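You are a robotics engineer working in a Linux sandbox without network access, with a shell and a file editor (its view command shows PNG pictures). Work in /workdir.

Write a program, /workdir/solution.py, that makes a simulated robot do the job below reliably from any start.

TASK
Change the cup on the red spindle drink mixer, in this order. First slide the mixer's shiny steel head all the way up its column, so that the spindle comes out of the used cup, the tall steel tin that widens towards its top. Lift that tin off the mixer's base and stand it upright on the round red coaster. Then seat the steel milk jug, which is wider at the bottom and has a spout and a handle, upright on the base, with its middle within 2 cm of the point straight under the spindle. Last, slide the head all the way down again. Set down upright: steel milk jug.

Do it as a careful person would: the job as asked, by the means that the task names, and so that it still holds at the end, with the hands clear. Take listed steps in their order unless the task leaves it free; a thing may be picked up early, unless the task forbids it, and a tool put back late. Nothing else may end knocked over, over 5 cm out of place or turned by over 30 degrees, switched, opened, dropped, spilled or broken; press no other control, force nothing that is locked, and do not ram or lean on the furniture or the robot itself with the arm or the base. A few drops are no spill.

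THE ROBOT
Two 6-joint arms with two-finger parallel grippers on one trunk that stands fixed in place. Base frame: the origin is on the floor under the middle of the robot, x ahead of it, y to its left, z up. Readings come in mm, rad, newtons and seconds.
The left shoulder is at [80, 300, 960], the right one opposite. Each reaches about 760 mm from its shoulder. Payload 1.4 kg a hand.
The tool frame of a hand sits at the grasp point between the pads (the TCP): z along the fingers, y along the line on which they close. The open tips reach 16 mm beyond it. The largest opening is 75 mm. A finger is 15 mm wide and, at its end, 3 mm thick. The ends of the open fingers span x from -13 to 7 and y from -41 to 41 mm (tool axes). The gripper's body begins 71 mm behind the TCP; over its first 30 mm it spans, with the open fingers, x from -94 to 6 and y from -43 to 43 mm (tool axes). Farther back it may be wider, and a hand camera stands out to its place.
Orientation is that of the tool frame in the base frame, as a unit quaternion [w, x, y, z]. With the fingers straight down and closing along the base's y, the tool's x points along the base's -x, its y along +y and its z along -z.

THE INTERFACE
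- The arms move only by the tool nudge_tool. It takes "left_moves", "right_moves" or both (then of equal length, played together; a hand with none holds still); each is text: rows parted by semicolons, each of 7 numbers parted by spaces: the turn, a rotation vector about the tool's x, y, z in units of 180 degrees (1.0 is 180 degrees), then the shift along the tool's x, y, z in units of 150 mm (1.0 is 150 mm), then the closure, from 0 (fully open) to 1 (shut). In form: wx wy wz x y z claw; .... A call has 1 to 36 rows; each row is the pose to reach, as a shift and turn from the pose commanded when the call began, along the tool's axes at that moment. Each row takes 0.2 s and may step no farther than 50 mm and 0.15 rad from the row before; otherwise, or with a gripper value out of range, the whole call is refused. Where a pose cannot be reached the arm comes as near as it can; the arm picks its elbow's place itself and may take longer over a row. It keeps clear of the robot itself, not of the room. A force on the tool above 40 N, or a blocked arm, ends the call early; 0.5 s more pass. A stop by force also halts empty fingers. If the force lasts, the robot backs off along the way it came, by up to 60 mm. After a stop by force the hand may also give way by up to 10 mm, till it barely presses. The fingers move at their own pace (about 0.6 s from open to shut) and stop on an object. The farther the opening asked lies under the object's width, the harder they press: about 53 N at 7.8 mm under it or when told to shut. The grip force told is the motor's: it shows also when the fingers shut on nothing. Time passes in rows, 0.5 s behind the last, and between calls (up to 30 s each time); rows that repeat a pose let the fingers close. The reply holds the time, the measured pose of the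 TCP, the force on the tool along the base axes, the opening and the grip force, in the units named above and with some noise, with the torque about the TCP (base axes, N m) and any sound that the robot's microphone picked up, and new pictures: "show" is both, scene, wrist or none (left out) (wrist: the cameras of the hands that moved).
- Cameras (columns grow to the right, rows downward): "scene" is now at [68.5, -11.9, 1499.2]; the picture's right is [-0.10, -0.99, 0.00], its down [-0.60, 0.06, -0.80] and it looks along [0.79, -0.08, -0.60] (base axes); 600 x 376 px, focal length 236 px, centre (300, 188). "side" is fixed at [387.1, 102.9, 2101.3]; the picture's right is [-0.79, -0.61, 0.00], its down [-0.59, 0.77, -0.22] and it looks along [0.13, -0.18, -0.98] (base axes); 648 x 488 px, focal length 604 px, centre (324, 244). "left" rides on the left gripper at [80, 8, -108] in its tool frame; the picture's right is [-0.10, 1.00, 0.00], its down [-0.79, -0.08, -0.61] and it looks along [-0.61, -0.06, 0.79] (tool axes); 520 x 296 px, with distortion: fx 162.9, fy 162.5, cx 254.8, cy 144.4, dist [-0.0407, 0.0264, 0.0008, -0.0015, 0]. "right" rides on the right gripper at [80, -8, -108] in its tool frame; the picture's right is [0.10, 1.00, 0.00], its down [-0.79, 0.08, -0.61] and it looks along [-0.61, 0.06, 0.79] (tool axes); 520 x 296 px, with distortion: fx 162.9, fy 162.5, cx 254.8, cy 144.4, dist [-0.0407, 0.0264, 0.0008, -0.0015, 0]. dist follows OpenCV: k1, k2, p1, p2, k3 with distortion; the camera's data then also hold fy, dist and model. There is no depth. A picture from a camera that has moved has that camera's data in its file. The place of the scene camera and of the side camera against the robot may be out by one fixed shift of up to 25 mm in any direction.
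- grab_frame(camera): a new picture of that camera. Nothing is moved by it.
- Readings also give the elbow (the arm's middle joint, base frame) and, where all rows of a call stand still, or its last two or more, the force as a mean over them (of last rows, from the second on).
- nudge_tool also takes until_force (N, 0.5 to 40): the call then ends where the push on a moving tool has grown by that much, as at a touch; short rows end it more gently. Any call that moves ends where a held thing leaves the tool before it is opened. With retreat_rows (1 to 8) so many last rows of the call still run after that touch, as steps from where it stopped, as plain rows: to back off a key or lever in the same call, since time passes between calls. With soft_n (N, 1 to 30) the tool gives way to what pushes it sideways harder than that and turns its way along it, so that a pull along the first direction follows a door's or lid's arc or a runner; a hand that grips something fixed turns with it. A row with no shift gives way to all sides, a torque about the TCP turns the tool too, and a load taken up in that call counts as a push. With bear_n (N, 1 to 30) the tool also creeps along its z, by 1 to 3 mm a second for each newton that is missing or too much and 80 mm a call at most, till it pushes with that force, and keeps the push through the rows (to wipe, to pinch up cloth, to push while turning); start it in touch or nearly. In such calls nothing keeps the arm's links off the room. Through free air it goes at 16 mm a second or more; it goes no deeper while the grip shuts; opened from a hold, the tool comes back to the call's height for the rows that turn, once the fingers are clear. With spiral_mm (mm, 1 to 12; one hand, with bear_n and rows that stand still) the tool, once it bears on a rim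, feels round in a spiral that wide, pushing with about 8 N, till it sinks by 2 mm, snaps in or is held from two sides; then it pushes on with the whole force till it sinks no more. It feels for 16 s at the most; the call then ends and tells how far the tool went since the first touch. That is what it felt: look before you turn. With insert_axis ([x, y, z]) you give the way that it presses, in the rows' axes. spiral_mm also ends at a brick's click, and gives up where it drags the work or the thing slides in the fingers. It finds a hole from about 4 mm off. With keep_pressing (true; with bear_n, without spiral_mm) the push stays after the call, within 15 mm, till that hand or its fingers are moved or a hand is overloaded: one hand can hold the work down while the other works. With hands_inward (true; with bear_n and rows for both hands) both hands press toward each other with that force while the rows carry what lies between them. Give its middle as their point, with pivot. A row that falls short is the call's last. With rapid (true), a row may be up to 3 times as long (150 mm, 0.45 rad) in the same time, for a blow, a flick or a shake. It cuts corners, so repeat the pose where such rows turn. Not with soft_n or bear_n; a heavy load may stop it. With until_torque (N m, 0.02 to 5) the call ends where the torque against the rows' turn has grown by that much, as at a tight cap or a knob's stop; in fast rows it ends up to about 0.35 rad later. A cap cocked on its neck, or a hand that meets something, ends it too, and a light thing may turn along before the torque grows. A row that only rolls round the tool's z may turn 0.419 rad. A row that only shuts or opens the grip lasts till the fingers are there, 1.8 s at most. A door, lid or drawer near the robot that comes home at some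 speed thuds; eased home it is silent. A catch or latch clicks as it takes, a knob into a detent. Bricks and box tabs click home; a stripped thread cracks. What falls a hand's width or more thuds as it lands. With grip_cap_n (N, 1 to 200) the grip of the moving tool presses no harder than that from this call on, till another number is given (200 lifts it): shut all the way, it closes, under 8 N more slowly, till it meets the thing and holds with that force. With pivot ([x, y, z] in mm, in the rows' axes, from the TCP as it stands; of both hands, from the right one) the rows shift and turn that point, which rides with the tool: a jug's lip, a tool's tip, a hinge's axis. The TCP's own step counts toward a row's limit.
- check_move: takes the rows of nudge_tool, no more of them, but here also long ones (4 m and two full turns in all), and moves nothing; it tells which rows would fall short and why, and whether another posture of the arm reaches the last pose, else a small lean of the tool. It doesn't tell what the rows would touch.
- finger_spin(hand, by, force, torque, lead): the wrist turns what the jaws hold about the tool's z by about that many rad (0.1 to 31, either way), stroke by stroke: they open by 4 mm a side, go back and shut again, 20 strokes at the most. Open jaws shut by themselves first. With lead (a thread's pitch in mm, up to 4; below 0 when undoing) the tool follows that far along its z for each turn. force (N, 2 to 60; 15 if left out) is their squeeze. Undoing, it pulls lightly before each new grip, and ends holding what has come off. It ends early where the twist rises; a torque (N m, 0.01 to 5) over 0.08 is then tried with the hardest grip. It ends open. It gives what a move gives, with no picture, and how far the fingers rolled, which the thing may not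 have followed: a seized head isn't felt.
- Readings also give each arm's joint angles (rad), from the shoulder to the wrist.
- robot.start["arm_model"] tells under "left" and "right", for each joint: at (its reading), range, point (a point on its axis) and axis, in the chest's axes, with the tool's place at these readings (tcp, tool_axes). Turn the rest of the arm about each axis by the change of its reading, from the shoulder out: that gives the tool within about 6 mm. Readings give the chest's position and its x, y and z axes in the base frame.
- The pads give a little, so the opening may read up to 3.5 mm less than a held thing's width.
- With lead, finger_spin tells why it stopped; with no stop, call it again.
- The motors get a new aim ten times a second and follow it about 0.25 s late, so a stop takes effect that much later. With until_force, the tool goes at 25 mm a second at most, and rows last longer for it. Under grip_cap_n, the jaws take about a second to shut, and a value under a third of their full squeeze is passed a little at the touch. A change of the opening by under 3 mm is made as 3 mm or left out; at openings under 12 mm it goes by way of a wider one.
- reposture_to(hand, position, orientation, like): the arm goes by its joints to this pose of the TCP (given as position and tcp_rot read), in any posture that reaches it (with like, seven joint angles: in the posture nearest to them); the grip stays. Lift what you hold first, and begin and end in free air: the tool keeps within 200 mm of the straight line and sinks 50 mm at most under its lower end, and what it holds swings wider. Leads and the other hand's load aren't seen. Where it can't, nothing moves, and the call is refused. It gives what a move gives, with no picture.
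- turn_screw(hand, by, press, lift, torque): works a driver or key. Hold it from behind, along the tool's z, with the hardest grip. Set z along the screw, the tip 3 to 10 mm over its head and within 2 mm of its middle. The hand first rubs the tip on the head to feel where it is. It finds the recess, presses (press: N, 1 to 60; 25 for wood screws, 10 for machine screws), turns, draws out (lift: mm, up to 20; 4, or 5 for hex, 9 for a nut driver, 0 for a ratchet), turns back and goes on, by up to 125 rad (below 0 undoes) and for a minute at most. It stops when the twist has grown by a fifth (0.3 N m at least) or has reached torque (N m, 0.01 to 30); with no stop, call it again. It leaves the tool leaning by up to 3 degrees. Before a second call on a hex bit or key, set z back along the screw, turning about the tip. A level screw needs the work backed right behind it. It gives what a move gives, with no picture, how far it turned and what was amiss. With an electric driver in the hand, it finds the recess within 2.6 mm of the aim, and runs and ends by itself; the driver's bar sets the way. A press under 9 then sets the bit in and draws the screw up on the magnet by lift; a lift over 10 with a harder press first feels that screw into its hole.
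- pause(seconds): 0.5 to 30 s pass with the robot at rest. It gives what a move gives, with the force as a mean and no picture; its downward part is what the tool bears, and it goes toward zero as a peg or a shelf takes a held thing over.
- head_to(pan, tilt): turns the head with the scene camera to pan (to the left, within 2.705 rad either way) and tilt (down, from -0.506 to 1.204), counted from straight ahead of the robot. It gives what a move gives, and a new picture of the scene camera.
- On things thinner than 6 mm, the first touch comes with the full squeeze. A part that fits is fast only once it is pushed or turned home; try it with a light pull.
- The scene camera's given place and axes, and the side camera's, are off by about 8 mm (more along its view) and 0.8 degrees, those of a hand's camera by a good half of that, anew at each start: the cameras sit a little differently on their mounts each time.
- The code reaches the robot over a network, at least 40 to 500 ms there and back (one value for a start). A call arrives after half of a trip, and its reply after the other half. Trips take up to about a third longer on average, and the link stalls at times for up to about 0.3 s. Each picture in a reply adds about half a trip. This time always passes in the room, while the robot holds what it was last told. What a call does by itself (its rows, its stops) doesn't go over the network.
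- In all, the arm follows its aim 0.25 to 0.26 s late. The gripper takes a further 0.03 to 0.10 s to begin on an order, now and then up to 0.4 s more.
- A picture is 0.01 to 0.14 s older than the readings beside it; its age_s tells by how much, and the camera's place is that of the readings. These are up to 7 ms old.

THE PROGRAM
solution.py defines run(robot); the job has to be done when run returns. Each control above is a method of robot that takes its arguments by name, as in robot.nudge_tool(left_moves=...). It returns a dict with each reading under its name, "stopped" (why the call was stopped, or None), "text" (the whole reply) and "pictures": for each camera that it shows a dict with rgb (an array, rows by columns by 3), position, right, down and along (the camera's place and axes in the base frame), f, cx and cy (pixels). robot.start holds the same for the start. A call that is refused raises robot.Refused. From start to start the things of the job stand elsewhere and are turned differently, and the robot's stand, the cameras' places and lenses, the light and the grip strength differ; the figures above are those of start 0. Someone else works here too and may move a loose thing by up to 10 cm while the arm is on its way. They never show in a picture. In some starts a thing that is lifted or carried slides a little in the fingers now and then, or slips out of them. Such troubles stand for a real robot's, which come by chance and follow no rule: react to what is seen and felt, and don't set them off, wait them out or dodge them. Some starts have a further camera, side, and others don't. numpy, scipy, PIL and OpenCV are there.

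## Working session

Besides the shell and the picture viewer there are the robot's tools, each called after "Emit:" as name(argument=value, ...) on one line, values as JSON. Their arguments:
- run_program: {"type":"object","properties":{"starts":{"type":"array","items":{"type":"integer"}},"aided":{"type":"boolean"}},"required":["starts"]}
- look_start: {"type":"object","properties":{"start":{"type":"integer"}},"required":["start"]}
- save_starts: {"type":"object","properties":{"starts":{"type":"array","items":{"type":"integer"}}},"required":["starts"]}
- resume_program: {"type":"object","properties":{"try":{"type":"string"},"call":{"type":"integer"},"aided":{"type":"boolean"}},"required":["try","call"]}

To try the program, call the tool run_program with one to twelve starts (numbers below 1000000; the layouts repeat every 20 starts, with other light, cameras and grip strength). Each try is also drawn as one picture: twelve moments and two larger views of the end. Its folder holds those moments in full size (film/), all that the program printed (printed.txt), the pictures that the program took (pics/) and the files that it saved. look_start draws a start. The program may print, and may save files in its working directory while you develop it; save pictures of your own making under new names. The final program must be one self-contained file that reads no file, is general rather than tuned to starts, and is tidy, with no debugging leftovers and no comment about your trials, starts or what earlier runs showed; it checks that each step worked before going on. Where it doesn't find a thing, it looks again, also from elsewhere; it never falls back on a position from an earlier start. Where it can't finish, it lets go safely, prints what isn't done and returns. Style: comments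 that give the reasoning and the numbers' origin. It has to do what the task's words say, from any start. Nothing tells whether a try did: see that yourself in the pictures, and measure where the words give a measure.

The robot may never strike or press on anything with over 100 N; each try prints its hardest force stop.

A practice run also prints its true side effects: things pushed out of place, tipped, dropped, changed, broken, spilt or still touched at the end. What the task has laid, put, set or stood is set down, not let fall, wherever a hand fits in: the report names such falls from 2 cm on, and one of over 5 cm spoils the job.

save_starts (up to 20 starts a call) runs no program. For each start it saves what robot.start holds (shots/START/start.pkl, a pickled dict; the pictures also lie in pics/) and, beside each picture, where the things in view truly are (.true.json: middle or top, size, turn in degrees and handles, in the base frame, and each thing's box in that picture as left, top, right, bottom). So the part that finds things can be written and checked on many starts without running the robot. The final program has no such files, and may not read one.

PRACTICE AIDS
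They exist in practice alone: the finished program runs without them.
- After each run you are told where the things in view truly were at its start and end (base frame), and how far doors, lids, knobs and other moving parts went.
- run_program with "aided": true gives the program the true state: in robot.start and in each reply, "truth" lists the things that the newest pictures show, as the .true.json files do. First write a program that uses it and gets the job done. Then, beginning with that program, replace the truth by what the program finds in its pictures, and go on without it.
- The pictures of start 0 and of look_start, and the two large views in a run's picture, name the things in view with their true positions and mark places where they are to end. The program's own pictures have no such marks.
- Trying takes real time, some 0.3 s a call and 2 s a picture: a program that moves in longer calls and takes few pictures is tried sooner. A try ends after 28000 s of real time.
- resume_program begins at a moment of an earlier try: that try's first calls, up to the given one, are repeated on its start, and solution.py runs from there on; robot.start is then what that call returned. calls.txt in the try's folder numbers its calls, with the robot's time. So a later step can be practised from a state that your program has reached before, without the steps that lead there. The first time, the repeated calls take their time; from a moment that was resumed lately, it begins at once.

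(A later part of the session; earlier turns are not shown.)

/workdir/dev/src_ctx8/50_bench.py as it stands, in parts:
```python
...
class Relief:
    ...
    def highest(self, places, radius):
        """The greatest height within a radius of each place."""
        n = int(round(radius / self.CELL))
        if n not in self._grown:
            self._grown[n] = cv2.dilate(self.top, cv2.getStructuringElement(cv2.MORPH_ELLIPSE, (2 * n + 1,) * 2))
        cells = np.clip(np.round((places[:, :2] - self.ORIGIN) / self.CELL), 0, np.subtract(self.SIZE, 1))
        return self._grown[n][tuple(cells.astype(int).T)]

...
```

Emit:
run_program(starts=[200,201,202,203,204,205,206,207,208,209,210,211], aided=false)

```text
start 200: the program crashed; ended at 389 s after 163 calls; force stops 0; side effects: none; picture: runs/024_start200/film.png
truly, at the start (base frame, mm): mixer head middle [684.0, -140.0, 1215.0], slid to -0.0 (shut 0.0, open 120.0); mixing tin middle [670.0, -140.0, 985.0], turned 0.0 degrees; cork coaster middle [617.0, 191.0, 902.0], turned 111.0 degrees; steel milk jug middle [534.0, 72.0, 955.0], turned 0.0 degrees; drink mixer base top [670.0, -140.0, 920.0], turned -90.0 degrees; mixer spindle middle [670.0, -140.0, 1038.0], turned to 0.0 degrees (shut 0.0, open 360.0); rocks glass middle [780.0, 260.0, 943.0], turned 0.0 degrees; garnish drawer middle [692.0, 74.0, 751.0], slid to 0.0 (shut 0.0, open 400.0); drink mixer middle [705.0, -140.0, 1116.0], turned -90.0 degrees; lime half middle [795.0, 125.0, 926.0], turned 0.0 degrees; rocks glass middle [800.0, 480.0, 943.0], turned 0.0 degrees
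truly, at the end (base frame, mm): mixer head middle [684.0, -140.0, 1335.0], slid to 119.7 (shut 0.0, open 120.0); mixing tin middle [619.0, 190.0, 970.0], turned -18.0 degrees; cork coaster middle [618.0, 191.0, 902.0], turned 111.0 degrees; steel milk jug middle [534.0, 72.0, 955.0], turned 0.0 degrees; drink mixer base top [670.0, -140.0, 920.0], turned -90.0 degrees; mixer spindle middle [670.0, -140.0, 1157.0], turned to -0.0 degrees (shut 0.0, open 360.0)
truly, parts that move: mixer head slides from 0 (shut) to 120 (open) mm: -0 at the start, -0 to 120 on the way, 119.7 at the end; mixer spindle turns from 0 (shut) to 360 (open) degrees: 0 at the start, 0 to 0 on the way, -0 at the end; garnish drawer slides from 0 (shut) to 400 (open) mm: 0 at the start, 0 to 0 on the way, 0 at the end; mixer speed knob turns from 0 (shut) to 120 (open) degrees: 0 at the start, 0 to 0 on the way, 0 at the end; press ram slides from 0 (shut) to 75 (open) mm: -0 at the start, -0 to -0 on the way, -0 at the end
Trouble: the left arm was stopped: stopped in row 8 (left hand): the held thing left the tool; the commanded pose is now the measured one.
Traceback (most recent call last):
  File "solution.py", line 1706, in run
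    left = Job(robot).run()
  File "solution.py", line 1691, in run
    steps[0][1]()
    ~~~~~~~~~~~^^
  File "solution.py", line 1646, in <lambda>
    steps.append(("seat the jug under the spindle", lambda: self.carry(JUG)))
                                                            ~~~~~~~~~~^^^^^
  File "solution.py", line 1665, in carry
    Carry(self.lookout, vessel).run()
    ~~~~~^^^^^^^^^^^^^^^^^^^^^^
  File "solution.py", line 1464, in __init__
    self.plan()
    ~~~~~~~~~^^
  File "solution.py", line 1469, in plan
    plan = plan_transfer(self.lookout.arms, self.bench, self.vessel, self.spare)
  File "solution.py", line 1200, in plan_transfer
    ways = Ways(grasp.holding(np.r_[np.zeros(5), handle]), bench, spare)
  File "solution.py", line 1098, in __init__
    body, cost = np.where(tight, needed(parts, margin), body), cost + 20 * tight
                                 ~~~~~~^^^^^^^^^^^^^^^
  File "solution.py", line 1085, in needed
    tops = [relief.highest(self.feet + turned @ low, r + margin) for low, r in parts]
            ~~~~~~~~~~~~~~^^^^^^^^^^^^^^^^^^^^^^^^^^^^^^^^^^^^^^
  File "solution.py", line 743, in highest
    self._grown[n] = cv2.dilate(self.top, cv2.getStructuringElement(cv2.MORPH_ELLIPSE, (2 * n + 1,) * 2))
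                                          ~~~~~~~~~~~~~~~~~~~~~~~~~^^^^^^^^^^^^^^^^^^^^^^^^^^^^^^^^^^^^^
cv2.error: OpenCV(4.12.0) /io/opencv/modules/imgproc/src/filterengine.hpp:367: error: (-215:Assertion failed) anchor.inside(Rect(0, 0, ksize.width, ksize.height)) in function 'normalizeAnchor'

start 201: the program crashed; ended at 216 s after 105 calls; force stops 0; side effects: none; picture: runs/024_start201/film.png
truly, at the start (base frame, mm): mixer head middle [684.0, -190.0, 1215.0], slid to -0.0 (shut 0.0, open 120.0); mixing tin middle [670.0, -190.0, 985.0], turned 0.0 degrees; cork coaster middle [673.0, 238.0, 902.0], turned -86.0 degrees; steel milk jug middle [531.0, 51.0, 955.0], turned 0.0 degrees; drink mixer base top [670.0, -190.0, 920.0], turned -90.0 degrees; mixer spindle middle [670.0, -190.0, 1038.0], turned to 0.0 degrees (shut 0.0, open 360.0); drink mixer middle [705.0, -190.0, 1116.0], turned -90.0 degrees; rocks glass middle [780.0, 210.0, 943.0], turned 0.0 degrees; garnish drawer middle [692.0, 24.0, 751.0], slid to 0.0 (shut 0.0, open 400.0); rocks glass middle [800.0, 430.0, 943.0], turned 0.0 degrees
truly, at the end (base frame, mm): mixer head middle [684.0, -190.0, 1335.0], slid to 119.8 (shut 0.0, open 120.0); mixing tin middle [679.0, 242.0, 970.0], turned 36.0 degrees; cork coaster middle [673.0, 238.0, 902.0], turned -86.0 degrees; steel milk jug middle [531.0, 51.0, 955.0], turned 0.0 degrees; drink mixer base top [670.0, -190.0, 920.0], turned -90.0 degrees; mixer spindle middle [670.0, -190.0, 1158.0], turned to -0.0 degrees (shut 0.0, open 360.0)
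truly, parts that move: mixer head slides from 0 (shut) to 120 (open) mm: -0 at the start, -0 to 120 on the way, 119.8 at the end; mixer spindle turns from 0 (shut) to 360 (open) degrees: 0 at the start, 0 to 0 on the way, -0 at the end; garnish drawer slides from 0 (shut) to 400 (open) mm: 0 at the start, 0 to 0 on the way, 0 at the end; mixer speed knob turns from 0 (shut) to 120 (open) degrees: 0 at the start, 0 to 0 on the way, 0 at the end; press ram slides from 0 (shut) to 75 (open) mm: -0 at the start, -0 to -0 on the way, -0 at the end
Traceback (most recent call last):
  File "solution.py", line 1706, in run
    left = Job(robot).run()
  File "solution.py", line 1691, in run
    steps[0][1]()
    ~~~~~~~~~~~^^
  File "solution.py", line 1646, in <lambda>
    steps.append(("seat the jug under the spindle", lambda: self.carry(JUG)))
                                                            ~~~~~~~~~~^^^^^
  File "solution.py", line 1665, in carry
    Carry(self.lookout, vessel).run()
    ~~~~~^^^^^^^^^^^^^^^^^^^^^^
  File "solution.py", line 1464, in __init__
    self.plan()
    ~~~~~~~~~^^
  File "solution.py", line 1469, in plan
    plan = plan_transfer(self.lookout.arms, self.bench, self.vessel, self.spare)
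  File "solution.py", line 1200, in plan_transfer
    ways = Ways(grasp.holding(np.r_[np.zeros(5), handle]), bench, spare)
  File "solution.py", line 1098, in __init__
    body, cost = np.where(tight, needed(parts, margin), body), cost + 20 * tight
                                 ~~~~~~^^^^^^^^^^^^^^^
  File "solution.py", line 1085, in needed
    tops = [relief.highest(self.feet + turned @ low, r + margin) for low, r in parts]
            ~~~~~~~~~~~~~~^^^^^^^^^^^^^^^^^^^^^^^^^^^^^^^^^^^^^^
  File "solution.py", line 743, in highest
    self._grown[n] = cv2.dilate(self.top, cv2.getStructuringElement(cv2.MORPH_ELLIPSE, (2 * n + 1,) * 2))
                                          ~~~~~~~~~~~~~~~~~~~~~~~~~^^^^^^^^^^^^^^^^^^^^^^^^^^^^^^^^^^^^^
cv2.error: OpenCV(4.12.0) /io/opencv/modules/imgproc/src/filterengine.hpp:367: error: (-215:Assertion failed) anchor.inside(Rect(0, 0, ksize.width, ksize.height)) in function 'normalizeAnchor'

start 202: the program crashed; ended at 184 s after 68 calls; force stops 0; side effects: none; picture: runs/024_start202/film.png
truly, at the start (base frame, mm): mixer head middle [634.0, -190.0, 1215.0], slid to -0.0 (shut 0.0, open 120.0); mixing tin middle [620.0, -190.0, 985.0], turned 0.0 degrees; cork coaster middle [493.0, 143.0, 902.0], turned 9.0 degrees; steel milk jug middle [551.0, 13.0, 955.0], turned 0.0 degrees; drink mixer base top [620.0, -190.0, 920.0], turned -90.0 degrees; mixer spindle middle [620.0, -190.0, 1038.0], turned to 0.0 degrees (shut 0.0, open 360.0); drink mixer middle [655.0, -190.0, 1116.0], turned -90.0 degrees; rocks glass middle [730.0, 210.0, 943.0], turned 0.0 degrees
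truly, at the end (base frame, mm): mixer head middle [634.0, -190.0, 1335.0], slid to 119.8 (shut 0.0, open 120.0); mixing tin middle [494.0, 144.0, 970.0], turned 32.0 degrees; cork coaster middle [493.0, 143.0, 902.0], turned 9.0 degrees; steel milk jug middle [551.0, 13.0, 955.0], turned 0.0 degrees; drink mixer base top [620.0, -190.0, 920.0], turned -90.0 degrees; mixer spindle middle [620.0, -190.0, 1158.0], turned to 0.0 degrees (shut 0.0, open 360.0); drink mixer middle [655.0, -190.0, 1116.0], turned -90.0 degrees
truly, parts that move: mixer head slides from 0 (shut) to 120 (open) mm: -0 at the start, -0 to 120 on the way, 119.8 at the end; mixer spindle turns from 0 (shut) to 360 (open) degrees: 0 at the start, 0 to 0 on the way, 0 at the end; mixer speed knob turns from 0 (shut) to 120 (open) degrees: 0 at the start, 0 to 0 on the way, 0 at the end; garnish drawer slides from 0 (shut) to 400 (open) mm: 0 at the start, 0 to 0 on the way, 0 at the end; press ram slides from 0 (shut) to 75 (open) mm: -0 at the start, -0 to -0 on the way, -0 at the end
Traceback (most recent call last):
  File "solution.py", line 1706, in run
    left = Job(robot).run()
  File "solution.py", line 1691, in run
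    steps[0][1]()
    ~~~~~~~~~~~^^
  File "solution.py", line 1646, in <lambda>
    steps.append(("seat the jug under the spindle", lambda: self.carry(JUG)))
                                                            ~~~~~~~~~~^^^^^
  File "solution.py", line 1665, in carry
    Carry(self.lookout, vessel).run()
    ~~~~~^^^^^^^^^^^^^^^^^^^^^^
  File "solution.py", line 1464, in __init__
    self.plan()
    ~~~~~~~~~^^
  File "solution.py", line 1469, in plan
    plan = plan_transfer(self.lookout.arms, self.bench, self.vessel, self.spare)
  File "solution.py", line 1200, in plan_transfer
    ways = Ways(grasp.holding(np.r_[np.zeros(5), handle]), bench, spare)
  File "solution.py", line 1098, in __init__
    body, cost = np.where(tight, needed(parts, margin), body), cost + 20 * tight
                                 ~~~~~~^^^^^^^^^^^^^^^
  File "solution.py", line 1085, in needed
    tops = [relief.highest(self.feet + turned @ low, r + margin) for low, r in parts]
            ~~~~~~~~~~~~~~^^^^^^^^^^^^^^^^^^^^^^^^^^^^^^^^^^^^^^
  File "solution.py", line 743, in highest
    self._grown[n] = cv2.dilate(self.top, cv2.getStructuringElement(cv2.MORPH_ELLIPSE, (2 * n + 1,) * 2))
                                          ~~~~~~~~~~~~~~~~~~~~~~~~~^^^^^^^^^^^^^^^^^^^^^^^^^^^^^^^^^^^^^
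cv2.error: OpenCV(4.12.0) /io/opencv/modules/imgproc/src/filterengine.hpp:367: error: (-215:Assertion failed) anchor.inside(Rect(0, 0, ksize.width, ksize.height)) in function 'normalizeAnchor'

start 203: the program crashed; ended at 272 s after 120 calls; force stops 0; side effects: none; picture: runs/024_start203/film.png
truly, at the start (base frame, mm): mixer head middle [684.0, -240.0, 1215.0], slid to -0.0 (shut 0.0, open 120.0); mixing tin middle [670.0, -240.0, 985.0], turned 0.0 degrees; cork coaster middle [535.0, 252.0, 902.0], turned -80.0 degrees; steel milk jug middle [594.0, 44.0, 955.0], turned 0.0 degrees; drink mixer base top [670.0, -240.0, 920.0], turned -90.0 degrees; mixer spindle middle [670.0, -240.0, 1038.0], turned to 0.0 degrees (shut 0.0, open 360.0); mixer speed knob middle [760.0, -295.0, 933.0], turned to 0.0 degrees (shut 0.0, open 120.0); drink mixer middle [705.0, -240.0, 1116.0], turned -90.0 degrees; rocks glass middle [780.0, 160.0, 943.0], turned 0.0 degrees; rocks glass middle [800.0, 380.0, 943.0], turned 0.0 degrees; garnish drawer middle [692.0, -26.0, 751.0], slid to 0.0 (shut 0.0, open 400.0)
truly, at the end (base frame, mm): mixer head middle [684.0, -240.0, 1335.0], slid to 119.7 (shut 0.0, open 120.0); mixing tin middle [535.0, 249.0, 970.0], turned 9.0 degrees; cork coaster middle [535.0, 252.0, 902.0], turned -80.0 degrees; steel milk jug middle [594.0, 44.0, 955.0], turned 0.0 degrees; drink mixer base top [670.0, -240.0, 920.0], turned -90.0 degrees; mixer spindle middle [670.0, -240.0, 1158.0], turned to -0.0 degrees (shut 0.0, open 360.0)
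truly, parts that move: mixer head slides from 0 (shut) to 120 (open) mm: -0 at the start, -0 to 120 on the way, 119.7 at the end; mixer spindle turns from 0 (shut) to 360 (open) degrees: 0 at the start, 0 to 0 on the way, -0 at the end; mixer speed knob turns from 0 (shut) to 120 (open) degrees: 0 at the start, 0 to 0 on the way, 0 at the end; garnish drawer slides from 0 (shut) to 400 (open) mm: 0 at the start, 0 to 0 on the way, 0 at the end; press ram slides from 0 (shut) to 75 (open) mm: -0 at the start, -0 to -0 on the way, -0 at the end
Trouble: the left hand's camera doesn't show the tin where it stood.
Traceback (most recent call last):
  File "solution.py", line 1706, in run
    left = Job(robot).run()
  File "solution.py", line 1691, in run
    steps[0][1]()
    ~~~~~~~~~~~^^
  File "solution.py", line 1646, in <lambda>
    steps.append(("seat the jug under the spindle", lambda: self.carry(JUG)))
                                                            ~~~~~~~~~~^^^^^
  File "solution.py", line 1665, in carry
    Carry(self.lookout, vessel).run()
    ~~~~~^^^^^^^^^^^^^^^^^^^^^^
  File "solution.py", line 1464, in __init__
    self.plan()
    ~~~~~~~~~^^
  File "solution.py", line 1469, in plan
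    plan = plan_transfer(self.lookout.arms, self.bench, self.vessel, self.spare)
  File "solution.py", line 1200, in plan_transfer
    ways = Ways(grasp.holding(np.r_[np.zeros(5), handle]), bench, spare)
  File "solution.py", line 1098, in __init__
    body, cost = np.where(tight, needed(parts, margin), body), cost + 20 * tight
                                 ~~~~~~^^^^^^^^^^^^^^^
  File "solution.py", line 1085, in needed
    tops = [relief.highest(self.feet + turned @ low, r + margin) for low, r in parts]
            ~~~~~~~~~~~~~~^^^^^^^^^^^^^^^^^^^^^^^^^^^^^^^^^^^^^^
  File "solution.py", line 743, in highest
    self._grown[n] = cv2.dilate(self.top, cv2.getStructuringElement(cv2.MORPH_ELLIPSE, (2 * n + 1,) * 2))
                                          ~~~~~~~~~~~~~~~~~~~~~~~~~^^^^^^^^^^^^^^^^^^^^^^^^^^^^^^^^^^^^^
cv2.error: OpenCV(4.12.0) /io/opencv/modules/imgproc/src/filterengine.hpp:367: error: (-215:Assertion failed) anchor.inside(Rect(0, 0, ksize.width, ksize.height)) in function 'normalizeAnchor'

start 204: the program crashed; ended at 227 s after 104 calls; force stops 0; side effects: none; picture: runs/024_start204/film.png
truly, at the start (base frame, mm): mixer head middle [684.0, -190.0, 1215.0], slid to -0.0 (shut 0.0, open 120.0); mixing tin middle [670.0, -190.0, 985.0], turned 0.0 degrees; cork coaster middle [549.0, 314.0, 902.0], turned 12.0 degrees; steel milk jug middle [531.0, 86.0, 955.0], turned 0.0 degrees; drink mixer base top [670.0, -190.0, 920.0], turned -90.0 degrees; mixer spindle middle [670.0, -190.0, 1038.0], turned to 0.0 degrees (shut 0.0, open 360.0); mixer speed knob middle [760.0, -245.0, 933.0], turned to 0.0 degrees (shut 0.0, open 120.0); drink mixer middle [705.0, -190.0, 1116.0], turned -90.0 degrees; rocks glass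 middle [780.0, 210.0, 943.0], turned 0.0 degrees; garnish drawer middle [692.0, 24.0, 751.0], slid to 0.0 (shut 0.0, open 400.0); rocks glass middle [800.0, 430.0, 943.0], turned 0.0 degrees
truly, at the end (base frame, mm): mixer head middle [684.0, -190.0, 1335.0], slid to 119.8 (shut 0.0, open 120.0); mixing tin middle [549.0, 319.0, 970.0], turned 64.0 degrees; cork coaster middle [549.0, 314.0, 902.0], turned 12.0 degrees; steel milk jug middle [531.0, 86.0, 955.0], turned 0.0 degrees; drink mixer base top [670.0, -190.0, 920.0], turned -90.0 degrees; mixer spindle middle [670.0, -190.0, 1158.0], turned to -0.0 degrees (shut 0.0, open 360.0)
truly, parts that move: mixer head slides from 0 (shut) to 120 (open) mm: -0 at the start, -0 to 120 on the way, 119.8 at the end; mixer spindle turns from 0 (shut) to 360 (open) degrees: 0 at the start, 0 to 0 on the way, -0 at the end; mixer speed knob turns from 0 (shut) to 120 (open) degrees: 0 at the start, 0 to 0 on the way, 0 at the end; garnish drawer slides from 0 (shut) to 400 (open) mm: 0 at the start, 0 to 0 on the way, 0 at the end; press ram slides from 0 (shut) to 75 (open) mm: -0 at the start, -0 to -0 on the way, -0 at the end
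Traceback (most recent call last):
  File "solution.py", line 1706, in run
    left = Job(robot).run()
  File "solution.py", line 1691, in run
    steps[0][1]()
    ~~~~~~~~~~~^^
  File "solution.py", line 1646, in <lambda>
    steps.append(("seat the jug under the spindle", lambda: self.carry(JUG)))
                                                            ~~~~~~~~~~^^^^^
  File "solution.py", line 1665, in carry
    Carry(self.lookout, vessel).run()
    ~~~~~^^^^^^^^^^^^^^^^^^^^^^
  File "solution.py", line 1464, in __init__
    self.plan()
    ~~~~~~~~~^^
  File "solution.py", line 1469, in plan
    plan = plan_transfer(self.lookout.arms, self.bench, self.vessel, self.spare)
  File "solution.py", line 1200, in plan_transfer
    ways = Ways(grasp.holding(np.r_[np.zeros(5), handle]), bench, spare)
  File "solution.py", line 1098, in __init__
    body, cost = np.where(tight, needed(parts, margin), body), cost + 20 * tight
                                 ~~~~~~^^^^^^^^^^^^^^^
  File "solution.py", line 1085, in needed
    tops = [relief.highest(self.feet + turned @ low, r + margin) for low, r in parts]
            ~~~~~~~~~~~~~~^^^^^^^^^^^^^^^^^^^^^^^^^^^^^^^^^^^^^^
  File "solution.py", line 743, in highest
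    self._grown[n] = cv2.dilate(self.top, cv2.getStructuringElement(cv2.MORPH_ELLIPSE, (2 * n + 1,) * 2))
                                          ~~~~~~~~~~~~~~~~~~~~~~~~~^^^^^^^^^^^^^^^^^^^^^^^^^^^^^^^^^^^^^
cv2.error: OpenCV(4.12.0) /io/opencv/modules/imgproc/src/filterengine.hpp:367: error: (-215:Assertion failed) anchor.inside(Rect(0, 0, ksize.width, ksize.height)) in function 'normalizeAnchor'

start 205: the program crashed; ended at 232 s after 101 calls; force stops 0; side effects: none; picture: runs/024_start205/film.png
truly, at the start (base frame, mm): mixer head middle [684.0, -190.0, 1215.0], slid to -0.0 (shut 0.0, open 120.0); mixing tin middle [670.0, -190.0, 985.0], turned 0.0 degrees; cork coaster middle [541.0, 278.0, 902.0], turned 52.0 degrees; steel milk jug middle [603.0, 101.0, 955.0], turned 0.0 degrees; drink mixer base top [670.0, -190.0, 920.0], turned -90.0 degrees; mixer spindle middle [670.0, -190.0, 1038.0], turned to 0.0 degrees (shut 0.0, open 360.0); mixer speed knob middle [760.0, -245.0, 933.0], turned to 0.0 degrees (shut 0.0, open 120.0); drink mixer middle [705.0, -190.0, 1116.0], turned -90.0 degrees; rocks glass middle [780.0, 210.0, 943.0], turned 0.0 degrees; garnish drawer middle [692.0, 24.0, 751.0], slid to 0.0 (shut 0.0, open 400.0); rocks glass middle [800.0, 430.0, 943.0], turned 0.0 degrees
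truly, at the end (base frame, mm): mixer head middle [684.0, -190.0, 1335.0], slid to 119.8 (shut 0.0, open 120.0); mixing tin middle [541.0, 284.0, 970.0], turned 59.0 degrees; cork coaster middle [541.0, 278.0, 902.0], turned 52.0 degrees; steel milk jug middle [603.0, 101.0, 955.0], turned 0.0 degrees; drink mixer base top [670.0, -190.0, 920.0], turned -90.0 degrees; mixer spindle middle [670.0, -190.0, 1158.0], turned to 0.0 degrees (shut 0.0, open 360.0)
truly, parts that move: mixer head slides from 0 (shut) to 120 (open) mm: -0 at the start, -0 to 120 on the way, 119.8 at the end; mixer spindle turns from 0 (shut) to 360 (open) degrees: 0 at the start, 0 to 0 on the way, 0 at the end; mixer speed knob turns from 0 (shut) to 120 (open) degrees: 0 at the start, 0 to 0 on the way, 0 at the end; garnish drawer slides from 0 (shut) to 400 (open) mm: 0 at the start, 0 to 0 on the way, 0 at the end; press ram slides from 0 (shut) to 75 (open) mm: -0 at the start, -0 to -0 on the way, -0 at the end
Traceback (most recent call last):
  File "solution.py", line 1706, in run
    left = Job(robot).run()
  File "solution.py", line 1691, in run
    steps[0][1]()
    ~~~~~~~~~~~^^
  File "solution.py", line 1646, in <lambda>
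    steps.append(("seat the jug under the spindle", lambda: self.carry(JUG)))
                                                            ~~~~~~~~~~^^^^^
  File "solution.py", line 1665, in carry
    Carry(self.lookout, vessel).run()
    ~~~~~^^^^^^^^^^^^^^^^^^^^^^
  File "solution.py", line 1464, in __init__
    self.plan()
    ~~~~~~~~~^^
  File "solution.py", line 1469, in plan
    plan = plan_transfer(self.lookout.arms, self.bench, self.vessel, self.spare)
  File "solution.py", line 1200, in plan_transfer
    ways = Ways(grasp.holding(np.r_[np.zeros(5), handle]), bench, spare)
  File "solution.py", line 1098, in __init__
    body, cost = np.where(tight, needed(parts, margin), body), cost + 20 * tight
                                 ~~~~~~^^^^^^^^^^^^^^^
  File "solution.py", line 1085, in needed
    tops = [relief.highest(self.feet + turned @ low, r + margin) for low, r in parts]
            ~~~~~~~~~~~~~~^^^^^^^^^^^^^^^^^^^^^^^^^^^^^^^^^^^^^^
  File "solution.py", line 743, in highest
    self._grown[n] = cv2.dilate(self.top, cv2.getStructuringElement(cv2.MORPH_ELLIPSE, (2 * n + 1,) * 2))
                                          ~~~~~~~~~~~~~~~~~~~~~~~~~^^^^^^^^^^^^^^^^^^^^^^^^^^^^^^^^^^^^^
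cv2.error: OpenCV(4.12.0) /io/opencv/modules/imgproc/src/filterengine.hpp:367: error: (-215:Assertion failed) anchor.inside(Rect(0, 0, ksize.width, ksize.height)) in function 'normalizeAnchor'

start 206: the program crashed; ended at 227 s after 104 calls; force stops 0; side effects: none; picture: runs/024_start206/film.png
truly, at the start (base frame, mm): mixer head middle [684.0, -190.0, 1215.0], slid to -0.0 (shut 0.0, open 120.0); mixing tin middle [670.0, -190.0, 985.0], turned 0.0 degrees; cork coaster middle [558.0, 318.0, 902.0], turned -104.0 degrees; steel milk jug middle [564.0, 10.0, 955.0], turned 0.0 degrees; drink mixer base top [670.0, -190.0, 920.0], turned -90.0 degrees; mixer spindle middle [670.0, -190.0, 1038.0], turned to 0.0 degrees (shut 0.0, open 360.0); mixer speed knob middle [760.0, -245.0, 933.0], turned to 0.0 degrees (shut 0.0, open 120.0); drink mixer middle [705.0, -190.0, 1116.0], turned -90.0 degrees; rocks glass middle [780.0, 210.0, 943.0], turned 0.0 degrees; garnish drawer middle [692.0, 24.0, 751.0], slid to 0.0 (shut 0.0, open 400.0); rocks glass middle [800.0, 430.0, 943.0], turned 0.0 degrees
truly, at the end (base frame, mm): mixer head middle [684.0, -190.0, 1335.0], slid to 119.8 (shut 0.0, open 120.0); mixing tin middle [560.0, 317.0, 970.0], turned 38.0 degrees; cork coaster middle [558.0, 318.0, 902.0], turned -104.0 degrees; steel milk jug middle [564.0, 10.0, 955.0], turned 0.0 degrees; drink mixer base top [670.0, -190.0, 920.0], turned -90.0 degrees; mixer spindle middle [670.0, -190.0, 1158.0], turned to -0.0 degrees (shut 0.0, open 360.0)
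truly, parts that move: mixer head slides from 0 (shut) to 120 (open) mm: -0 at the start, -0 to 120 on the way, 119.8 at the end; mixer spindle turns from 0 (shut) to 360 (open) degrees: 0 at the start, 0 to 0 on the way, -0 at the end; mixer speed knob turns from 0 (shut) to 120 (open) degrees: 0 at the start, 0 to 0 on the way, 0 at the end; garnish drawer slides from 0 (shut) to 400 (open) mm: 0 at the start, 0 to 0 on the way, 0 at the end; press ram slides from 0 (shut) to 75 (open) mm: -0 at the start, -0 to -0 on the way, -0 at the end
Traceback (most recent call last):
  File "solution.py", line 1706, in run
    left = Job(robot).run()
  File "solution.py", line 1691, in run
    steps[0][1]()
    ~~~~~~~~~~~^^
  File "solution.py", line 1646, in <lambda>
    steps.append(("seat the jug under the spindle", lambda: self.carry(JUG)))
                                                            ~~~~~~~~~~^^^^^
  File "solution.py", line 1665, in carry
    Carry(self.lookout, vessel).run()
    ~~~~~^^^^^^^^^^^^^^^^^^^^^^
  File "solution.py", line 1464, in __init__
    self.plan()
    ~~~~~~~~~^^
  File "solution.py", line 1469, in plan
    plan = plan_transfer(self.lookout.arms, self.bench, self.vessel, self.spare)
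  File "solution.py", line 1200, in plan_transfer
    ways = Ways(grasp.holding(np.r_[np.zeros(5), handle]), bench, spare)
  File "solution.py", line 1098, in __init__
    body, cost = np.where(tight, needed(parts, margin), body), cost + 20 * tight
                                 ~~~~~~^^^^^^^^^^^^^^^
  File "solution.py", line 1085, in needed
    tops = [relief.highest(self.feet + turned @ low, r + margin) for low, r in parts]
            ~~~~~~~~~~~~~~^^^^^^^^^^^^^^^^^^^^^^^^^^^^^^^^^^^^^^
  File "solution.py", line 743, in highest
    self._grown[n] = cv2.dilate(self.top, cv2.getStructuringElement(cv2.MORPH_ELLIPSE, (2 * n + 1,) * 2))
                                          ~~~~~~~~~~~~~~~~~~~~~~~~~^^^^^^^^^^^^^^^^^^^^^^^^^^^^^^^^^^^^^
cv2.error: OpenCV(4.12.0) /io/opencv/modules/imgproc/src/filterengine.hpp:367: error: (-215:Assertion failed) anchor.inside(Rect(0, 0, ksize.width, ksize.height)) in function 'normalizeAnchor'

start 207: the program crashed; ended at 238 s after 109 calls; force stops 0; side effects: none; picture: runs/024_start207/film.png
truly, at the start (base frame, mm): mixer head middle [684.0, -190.0, 1215.0], slid to -0.0 (shut 0.0, open 120.0); mixing tin middle [670.0, -190.0, 985.0], turned 0.0 degrees; cork coaster middle [596.0, 265.0, 902.0], turned 166.0 degrees; steel milk jug middle [615.0, 88.0, 955.0], turned 0.0 degrees; drink mixer base top [670.0, -190.0, 920.0], turned -90.0 degrees; mixer spindle middle [670.0, -190.0, 1038.0], turned to 0.0 degrees (shut 0.0, open 360.0); mixer speed knob middle [760.0, -245.0, 933.0], turned to 0.0 degrees (shut 0.0, open 120.0); drink mixer middle [705.0, -190.0, 1116.0], turned -90.0 degrees; rocks glass middle [780.0, 210.0, 943.0], turned 0.0 degrees; garnish drawer middle [692.0,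 24.0, 751.0], slid to 0.0 (shut 0.0, open 400.0); rocks glass middle [800.0, 430.0, 943.0], turned 0.0 degrees
truly, at the end (base frame, mm): mixer head middle [684.0, -190.0, 1335.0], slid to 119.8 (shut 0.0, open 120.0); mixing tin middle [601.0, 267.0, 970.0], turned 55.0 degrees; cork coaster middle [596.0, 265.0, 902.0], turned 166.0 degrees; steel milk jug middle [615.0, 88.0, 955.0], turned 0.0 degrees; drink mixer base top [670.0, -190.0, 920.0], turned -90.0 degrees; mixer spindle middle [670.0, -190.0, 1158.0], turned to -0.0 degrees (shut 0.0, open 360.0)
truly, parts that move: mixer head slides from 0 (shut) to 120 (open) mm: -0 at the start, -0 to 120 on the way, 119.8 at the end; mixer spindle turns from 0 (shut) to 360 (open) degrees: 0 at the start, 0 to 0 on the way, -0 at the end; mixer speed knob turns from 0 (shut) to 120 (open) degrees: 0 at the start, 0 to 0 on the way, 0 at the end; garnish drawer slides from 0 (shut) to 400 (open) mm: 0 at the start, 0 to 0 on the way, 0 at the end; press ram slides from 0 (shut) to 75 (open) mm: -0 at the start, -0 to -0 on the way, -0 at the end; ice crusher crank turns from 0 (shut) to 360 (open) degrees: -0 at the start, -0 to -0 on the way, -0 at the end
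Traceback (most recent call last):
  File "solution.py", line 1706, in run
    left = Job(robot).run()
  File "solution.py", line 1691, in run
    steps[0][1]()
    ~~~~~~~~~~~^^
  File "solution.py", line 1646, in <lambda>
    steps.append(("seat the jug under the spindle", lambda: self.carry(JUG)))
                                                            ~~~~~~~~~~^^^^^
  File "solution.py", line 1665, in carry
    Carry(self.lookout, vessel).run()
    ~~~~~^^^^^^^^^^^^^^^^^^^^^^
  File "solution.py", line 1464, in __init__
    self.plan()
    ~~~~~~~~~^^
  File "solution.py", line 1469, in plan
    plan = plan_transfer(self.lookout.arms, self.bench, self.vessel, self.spare)
  File "solution.py", line 1200, in plan_transfer
    ways = Ways(grasp.holding(np.r_[np.zeros(5), handle]), bench, spare)
  File "solution.py", line 1098, in __init__
    body, cost = np.where(tight, needed(parts, margin), body), cost + 20 * tight
                                 ~~~~~~^^^^^^^^^^^^^^^
  File "solution.py", line 1085, in needed
    tops = [relief.highest(self.feet + turned @ low, r + margin) for low, r in parts]
            ~~~~~~~~~~~~~~^^^^^^^^^^^^^^^^^^^^^^^^^^^^^^^^^^^^^^
  File "solution.py", line 743, in highest
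    self._grown[n] = cv2.dilate(self.top, cv2.getStructuringElement(cv2.MORPH_ELLIPSE, (2 * n + 1,) * 2))
                                          ~~~~~~~~~~~~~~~~~~~~~~~~~^^^^^^^^^^^^^^^^^^^^^^^^^^^^^^^^^^^^^
cv2.error: OpenCV(4.12.0) /io/opencv/modules/imgproc/src/filterengine.hpp:367: error: (-215:Assertion failed) anchor.inside(Rect(0, 0, ksize.width, ksize.height)) in function 'normalizeAnchor'

start 208: the program crashed; ended at 258 s after 117 calls; force stops 0; side effects: none; picture: runs/024_start208/film.png
truly, at the start (base frame, mm): mixer head middle [684.0, -140.0, 1215.0], slid to -0.0 (shut 0.0, open 120.0); mixing tin middle [670.0, -140.0, 985.0], turned 0.0 degrees; cork coaster middle [625.0, 294.0, 902.0], turned -165.0 degrees; steel milk jug middle [620.0, 46.0, 955.0], turned 0.0 degrees; drink mixer base top [670.0, -140.0, 920.0], turned -90.0 degrees; mixer spindle middle [670.0, -140.0, 1038.0], turned to 0.0 degrees (shut 0.0, open 360.0); mixer speed knob middle [760.0, -195.0, 933.0], turned to 0.0 degrees (shut 0.0, open 120.0); rocks glass middle [780.0, 260.0, 943.0], turned 0.0 degrees; garnish drawer middle [692.0, 74.0, 751.0], slid to 0.0 (shut 0.0, open 400.0); drink mixer middle [705.0, -140.0, 1116.0], turned -90.0 degrees; lime half middle [795.0, 125.0, 926.0], turned 0.0 degrees; rocks glass middle [800.0, 480.0, 943.0], turned 0.0 degrees
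truly, at the end (base frame, mm): mixer head middle [684.0, -140.0, 1335.0], slid to 119.7 (shut 0.0, open 120.0); mixing tin middle [626.0, 298.0, 970.0], turned 32.0 degrees; cork coaster middle [625.0, 294.0, 902.0], turned -165.0 degrees; steel milk jug middle [620.0, 46.0, 955.0], turned 0.0 degrees; drink mixer base top [670.0, -140.0, 920.0], turned -90.0 degrees; mixer spindle middle [670.0, -140.0, 1157.0], turned to -0.0 degrees (shut 0.0, open 360.0)
truly, parts that move: mixer head slides from 0 (shut) to 120 (open) mm: -0 at the start, -0 to 120 on the way, 119.7 at the end; mixer spindle turns from 0 (shut) to 360 (open) degrees: 0 at the start, 0 to 0 on the way, -0 at the end; mixer speed knob turns from 0 (shut) to 120 (open) degrees: 0 at the start, 0 to 0 on the way, 0 at the end; garnish drawer slides from 0 (shut) to 400 (open) mm: 0 at the start, 0 to 0 on the way, 0 at the end; press ram slides from 0 (shut) to 75 (open) mm: -0 at the start, -0 to -0 on the way, -0 at the end; ice crusher crank turns from 0 (shut) to 360 (open) degrees: -0 at the start, -0 to -0 on the way, -0 at the end
Trouble: the right hand's camera doesn't show the tin where it stood.
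Traceback (most recent call last):
  File "solution.py", line 1706, in run
    left = Job(robot).run()
  File "solution.py", line 1691, in run
    steps[0][1]()
    ~~~~~~~~~~~^^
  File "solution.py", line 1646, in <lambda>
    steps.append(("seat the jug under the spindle", lambda: self.carry(JUG)))
                                                            ~~~~~~~~~~^^^^^
  File "solution.py", line 1665, in carry
    Carry(self.lookout, vessel).run()
    ~~~~~^^^^^^^^^^^^^^^^^^^^^^
  File "solution.py", line 1464, in __init__
    self.plan()
    ~~~~~~~~~^^
  File "solution.py", line 1469, in plan
    plan = plan_transfer(self.lookout.arms, self.bench, self.vessel, self.spare)
  File "solution.py", line 1200, in plan_transfer
    ways = Ways(grasp.holding(np.r_[np.zeros(5), handle]), bench, spare)
  File "solution.py", line 1098, in __init__
    body, cost = np.where(tight, needed(parts, margin), body), cost + 20 * tight
                                 ~~~~~~^^^^^^^^^^^^^^^
  File "solution.py", line 1085, in needed
    tops = [relief.highest(self.feet + turned @ low, r + margin) for low, r in parts]
            ~~~~~~~~~~~~~~^^^^^^^^^^^^^^^^^^^^^^^^^^^^^^^^^^^^^^
  File "solution.py", line 743, in highest
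    self._grown[n] = cv2.dilate(self.top, cv2.getStructuringElement(cv2.MORPH_ELLIPSE, (2 * n + 1,) * 2))
                                          ~~~~~~~~~~~~~~~~~~~~~~~~~^^^^^^^^^^^^^^^^^^^^^^^^^^^^^^^^^^^^^
cv2.error: OpenCV(4.12.0) /io/opencv/modules/imgproc/src/filterengine.hpp:367: error: (-215:Assertion failed) anchor.inside(Rect(0, 0, ksize.width, ksize.height)) in function 'normalizeAnchor'

start 209: the program crashed; ended at 244 s after 112 calls; force stops 0; side effects: none; picture: runs/024_start209/film.png
truly, at the start (base frame, mm): mixer head middle [684.0, -240.0, 1215.0], slid to -0.0 (shut 0.0, open 120.0); mixing tin middle [670.0, -240.0, 985.0], turned 0.0 degrees; cork coaster middle [664.0, 266.0, 902.0], turned -95.0 degrees; steel milk jug middle [577.0, -35.0, 955.0], turned 0.0 degrees; drink mixer base top [670.0, -240.0, 920.0], turned -90.0 degrees; mixer spindle middle [670.0, -240.0, 1038.0], turned to 0.0 degrees (shut 0.0, open 360.0); drink mixer middle [705.0, -240.0, 1116.0], turned -90.0 degrees; rocks glass middle [780.0, 160.0, 943.0], turned 0.0 degrees; rocks glass middle [800.0, 380.0, 943.0], turned 0.0 degrees; garnish drawer middle [692.0, -26.0, 751.0], slid to 0.0 (shut 0.0, open 400.0)
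truly, at the end (base frame, mm): mixer head middle [684.0, -240.0, 1335.0], slid to 119.8 (shut 0.0, open 120.0); mixing tin middle [667.0, 268.0, 970.0], turned 61.0 degrees; cork coaster middle [664.0, 266.0, 902.0], turned -95.0 degrees; steel milk jug middle [577.0, -35.0, 955.0], turned 0.0 degrees; drink mixer base top [670.0, -240.0, 920.0], turned -90.0 degrees; mixer spindle middle [670.0, -240.0, 1158.0], turned to -0.0 degrees (shut 0.0, open 360.0)
truly, parts that move: mixer head slides from 0 (shut) to 120 (open) mm: -0 at the start, -0 to 120 on the way, 119.8 at the end; mixer spindle turns from 0 (shut) to 360 (open) degrees: 0 at the start, 0 to 0 on the way, -0 at the end; garnish drawer slides from 0 (shut) to 400 (open) mm: 0 at the start, 0 to 0 on the way, 0 at the end; mixer speed knob turns from 0 (shut) to 120 (open) degrees: 0 at the start, 0 to 0 on the way, 0 at the end; press ram slides from 0 (shut) to 75 (open) mm: -0 at the start, -0 to -0 on the way, -0 at the end; ice crusher crank turns from 0 (shut) to 360 (open) degrees: -0 at the start, -0 to -0 on the way, -0 at the end; ice crusher drawer slides from 0 (shut) to 100 (open) mm: -0 at the start, -0 to -0 on the way, -0 at the end
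Traceback (most recent call last):
  File "solution.py", line 1706, in run
    left = Job(robot).run()
  File "solution.py", line 1691, in run
    steps[0][1]()
    ~~~~~~~~~~~^^
  File "solution.py", line 1646, in <lambda>
    steps.append(("seat the jug under the spindle", lambda: self.carry(JUG)))
                                                            ~~~~~~~~~~^^^^^
  File "solution.py", line 1665, in carry
    Carry(self.lookout, vessel).run()
    ~~~~~^^^^^^^^^^^^^^^^^^^^^^
  File "solution.py", line 1464, in __init__
    self.plan()
    ~~~~~~~~~^^
  File "solution.py", line 1469, in plan
    plan = plan_transfer(self.lookout.arms, self.bench, self.vessel, self.spare)
  File "solution.py", line 1200, in plan_transfer
    ways = Ways(grasp.holding(np.r_[np.zeros(5), handle]), bench, spare)
  File "solution.py", line 1098, in __init__
    body, cost = np.where(tight, needed(parts, margin), body), cost + 20 * tight
                                 ~~~~~~^^^^^^^^^^^^^^^
  File "solution.py", line 1085, in needed
    tops = [relief.highest(self.feet + turned @ low, r + margin) for low, r in parts]
            ~~~~~~~~~~~~~~^^^^^^^^^^^^^^^^^^^^^^^^^^^^^^^^^^^^^^
  File "solution.py", line 743, in highest
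    self._grown[n] = cv2.dilate(self.top, cv2.getStructuringElement(cv2.MORPH_ELLIPSE, (2 * n + 1,) * 2))
                                          ~~~~~~~~~~~~~~~~~~~~~~~~~^^^^^^^^^^^^^^^^^^^^^^^^^^^^^^^^^^^^^
cv2.error: OpenCV(4.12.0) /io/opencv/modules/imgproc/src/filterengine.hpp:367: error: (-215:Assertion failed) anchor.inside(Rect(0, 0, ksize.width, ksize.height)) in function 'normalizeAnchor'

start 210: the program crashed; ended at 252 s after 111 calls; force stops 0; side effects: none; picture: runs/024_start210/film.png
truly, at the start (base frame, mm): mixer head middle [684.0, -290.0, 1215.0], slid to -0.0 (shut 0.0, open 120.0); mixing tin middle [670.0, -290.0, 985.0], turned 0.0 degrees; cork coaster middle [578.0, 238.0, 902.0], turned -142.0 degrees; steel milk jug middle [601.0, -137.0, 955.0], turned 0.0 degrees; drink mixer base top [670.0, -290.0, 920.0], turned -90.0 degrees; mixer spindle middle [670.0, -290.0, 1038.0], turned to 0.0 degrees (shut 0.0, open 360.0); drink mixer middle [705.0, -290.0, 1116.0], turned -90.0 degrees; garnish drawer middle [692.0, -76.0, 751.0], slid to 0.0 (shut 0.0, open 400.0); rocks glass middle [800.0, 330.0, 943.0], turned 0.0 degrees; rocks glass middle [780.0, 110.0, 943.0], turned 0.0 degrees; lime half middle [795.0, -100.0, 926.0], turned 0.0 degrees
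truly, at the end (base frame, mm): mixer head middle [684.0, -290.0, 1335.0], slid to 119.8 (shut 0.0, open 120.0); mixing tin middle [577.0, 242.0, 970.0], turned 43.0 degrees; cork coaster middle [578.0, 238.0, 902.0], turned -142.0 degrees; steel milk jug middle [601.0, -137.0, 955.0], turned 0.0 degrees; drink mixer base top [670.0, -290.0, 920.0], turned -90.0 degrees; mixer spindle middle [670.0, -290.0, 1158.0], turned to -0.0 degrees (shut 0.0, open 360.0)
truly, parts that move: mixer head slides from 0 (shut) to 120 (open) mm: -0 at the start, -0 to 120 on the way, 119.8 at the end; mixer spindle turns from 0 (shut) to 360 (open) degrees: 0 at the start, 0 to 0 on the way, -0 at the end; garnish drawer slides from 0 (shut) to 400 (open) mm: 0 at the start, 0 to 0 on the way, 0 at the end; mixer speed knob turns from 0 (shut) to 120 (open) degrees: 0 at the start, 0 to 0 on the way, 0 at the end; press ram slides from 0 (shut) to 75 (open) mm: -0 at the start, -0 to -0 on the way, -0 at the end; ice crusher crank turns from 0 (shut) to 360 (open) degrees: -0 at the start, -0 to -0 on the way, -0 at the end
Traceback (most recent call last):
  File "solution.py", line 1706, in run
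    left = Job(robot).run()
  File "solution.py", line 1691, in run
    steps[0][1]()
    ~~~~~~~~~~~^^
  File "solution.py", line 1646, in <lambda>
    steps.append(("seat the jug under the spindle", lambda: self.carry(JUG)))
                                                            ~~~~~~~~~~^^^^^
  File "solution.py", line 1665, in carry
    Carry(self.lookout, vessel).run()
    ~~~~~^^^^^^^^^^^^^^^^^^^^^^
  File "solution.py", line 1464, in __init__
    self.plan()
    ~~~~~~~~~^^
  File "solution.py", line 1469, in plan
    plan = plan_transfer(self.lookout.arms, self.bench, self.vessel, self.spare)
  File "solution.py", line 1200, in plan_transfer
    ways = Ways(grasp.holding(np.r_[np.zeros(5), handle]), bench, spare)
  File "solution.py", line 1098, in __init__
    body, cost = np.where(tight, needed(parts, margin), body), cost + 20 * tight
                                 ~~~~~~^^^^^^^^^^^^^^^
  File "solution.py", line 1085, in needed
    tops = [relief.highest(self.feet + turned @ low, r + margin) for low, r in parts]
            ~~~~~~~~~~~~~~^^^^^^^^^^^^^^^^^^^^^^^^^^^^^^^^^^^^^^
  File "solution.py", line 743, in highest
    self._grown[n] = cv2.dilate(self.top, cv2.getStructuringElement(cv2.MORPH_ELLIPSE, (2 * n + 1,) * 2))
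                                          ~~~~~~~~~~~~~~~~~~~~~~~~~^^^^^^^^^^^^^^^^^^^^^^^^^^^^^^^^^^^^^
cv2.error: OpenCV(4.12.0) /io/opencv/modules/imgproc/src/filterengine.hpp:367: error: (-215:Assertion failed) anchor.inside(Rect(0, 0, ksize.width, ksize.height)) in function 'normalizeAnchor'

start 211: the program crashed; ended at 300 s after 149 calls; force stops 0; side effects: none; picture: runs/024_start211/film.png
truly, at the start (base frame, mm): mixer head middle [734.0, -240.0, 1215.0], slid to -0.0 (shut 0.0, open 120.0); mixing tin middle [720.0, -240.0, 985.0], turned 0.0 degrees; cork coaster middle [708.0, 167.0, 902.0], turned -86.0 degrees; steel milk jug middle [570.0, -65.0, 955.0], turned 0.0 degrees; drink mixer base top [720.0, -240.0, 920.0], turned -90.0 degrees; mixer spindle middle [720.0, -240.0, 1038.0], turned to 0.0 degrees (shut 0.0, open 360.0); mixer speed knob middle [810.0, -295.0, 933.0], turned to 0.0 degrees (shut 0.0, open 120.0); drink mixer middle [755.0, -240.0, 1116.0], turned -90.0 degrees
truly, at the end (base frame, mm): mixer head middle [734.0, -240.0, 1334.0], slid to 119.5 (shut 0.0, open 120.0); mixing tin middle [719.0, 164.0, 970.0], turned 17.0 degrees; cork coaster middle [708.0, 167.0, 902.0], turned -86.0 degrees; steel milk jug middle [570.0, -65.0, 955.0], turned 0.0 degrees; drink mixer base top [720.0, -240.0, 920.0], turned -90.0 degrees; mixer spindle middle [720.0, -240.0, 1157.0], turned to -0.0 degrees (shut 0.0, open 360.0)
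truly, parts that move: mixer head slides from 0 (shut) to 120 (open) mm: -0 at the start, -0 to 120 on the way, 119.5 at the end; mixer spindle turns from 0 (shut) to 360 (open) degrees: 0 at the start, 0 to 0 on the way, -0 at the end; mixer speed knob turns from 0 (shut) to 120 (open) degrees: 0 at the start, 0 to 0 on the way, 0 at the end; garnish drawer slides from 0 (shut) to 400 (open) mm: 0 at the start, 0 to 0 on the way, 0 at the end; press ram slides from 0 (shut) to 75 (open) mm: -0 at the start, -0 to -0 on the way, -0 at the end; ice crusher crank turns from 0 (shut) to 360 (open) degrees: -0 at the start, -0 to -0 on the way, -0 at the end
Traceback (most recent call last):
  File "solution.py", line 1706, in run
    left = Job(robot).run()
  File "solution.py", line 1691, in run
    steps[0][1]()
    ~~~~~~~~~~~^^
  File "solution.py", line 1646, in <lambda>
    steps.append(("seat the jug under the spindle", lambda: self.carry(JUG)))
                                                            ~~~~~~~~~~^^^^^
  File "solution.py", line 1665, in carry
    Carry(self.lookout, vessel).run()
    ~~~~~^^^^^^^^^^^^^^^^^^^^^^
  File "solution.py", line 1464, in __init__
    self.plan()
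    ~~~~~~~~~^^
  File "solution.py", line 1469, in plan
    plan = plan_transfer(self.lookout.arms, self.bench, self.vessel, self.spare)
  File "solution.py", line 1200, in plan_transfer
    ways = Ways(grasp.holding(np.r_[np.zeros(5), handle]), bench, spare)
  File "solution.py", line 1098, in __init__
    body, cost = np.where(tight, needed(parts, margin), body), cost + 20 * tight
                                 ~~~~~~^^^^^^^^^^^^^^^
  File "solution.py", line 1085, in needed
    tops = [relief.highest(self.feet + turned @ low, r + margin) for low, r in parts]
            ~~~~~~~~~~~~~~^^^^^^^^^^^^^^^^^^^^^^^^^^^^^^^^^^^^^^
  File "solution.py", line 743, in highest
    self._grown[n] = cv2.dilate(self.top, cv2.getStructuringElement(cv2.MORPH_ELLIPSE, (2 * n + 1,) * 2))
                                          ~~~~~~~~~~~~~~~~~~~~~~~~~^^^^^^^^^^^^^^^^^^^^^^^^^^^^^^^^^^^^^
cv2.error: OpenCV(4.12.0) /io/opencv/modules/imgproc/src/filterengine.hpp:367: error: (-215:Assertion failed) anchor.inside(Rect(0, 0, ksize.width, ksize.height)) in function 'normalizeAnchor'
```

```bash
cd /workdir; pkill -f t8.py; sleep 1; pkill -f t8.py; sed -i 's/        n = int(round(radius \/ self.CELL))/        n = max(int(round(radius \/ self.CELL)), 0)/' src/50_bench.py; grep -n "radius / self.CELL" src/50_bench.py; ps aux | grep -c t8.py; (timeout 560 python3 dev/t8.py 1 > /tmp/t8a.txt 2>&1 &) ; timeout 560 python3 dev/t8.py 2 > /tmp/t8b.txt 2>&1; cat /tmp/t8a.txt /tmp/t8b.txt | wc -l; grep -h -E "NONE|Error|s-" /tmp/t8a.txt /tmp/t8b.txt | cut -c1-330
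```

```text
34:        n = max(int(round(radius / self.CELL)), 0)
1
39
16 M[ 720. -240.] J[603.  11.] C[588. 240.] MOVE[ 758. -219.] | tin r+1 s-6 p17 10>10 [ 600. -120.] h40 MOVE[ 586. -194.] | tin r-1 s6 p45 10>20 [ 585. -120.] h20 | tin l+1 s6 p25 -30>-10  h130 MOVE[585.  98.] | jug r+0 s6 p20 20>10  h40
7 M[ 670. -190.] J[599.  88.] C[596. 265.] MOVE[ 641. -225.] | tin r-1 s6 p35 10>20 [ 535. -100.] h40 MOVE[537. -24.] | tin l+1 s6 p35 -30>-10  h130 MOVE[619. 169.] | jug NONE
```

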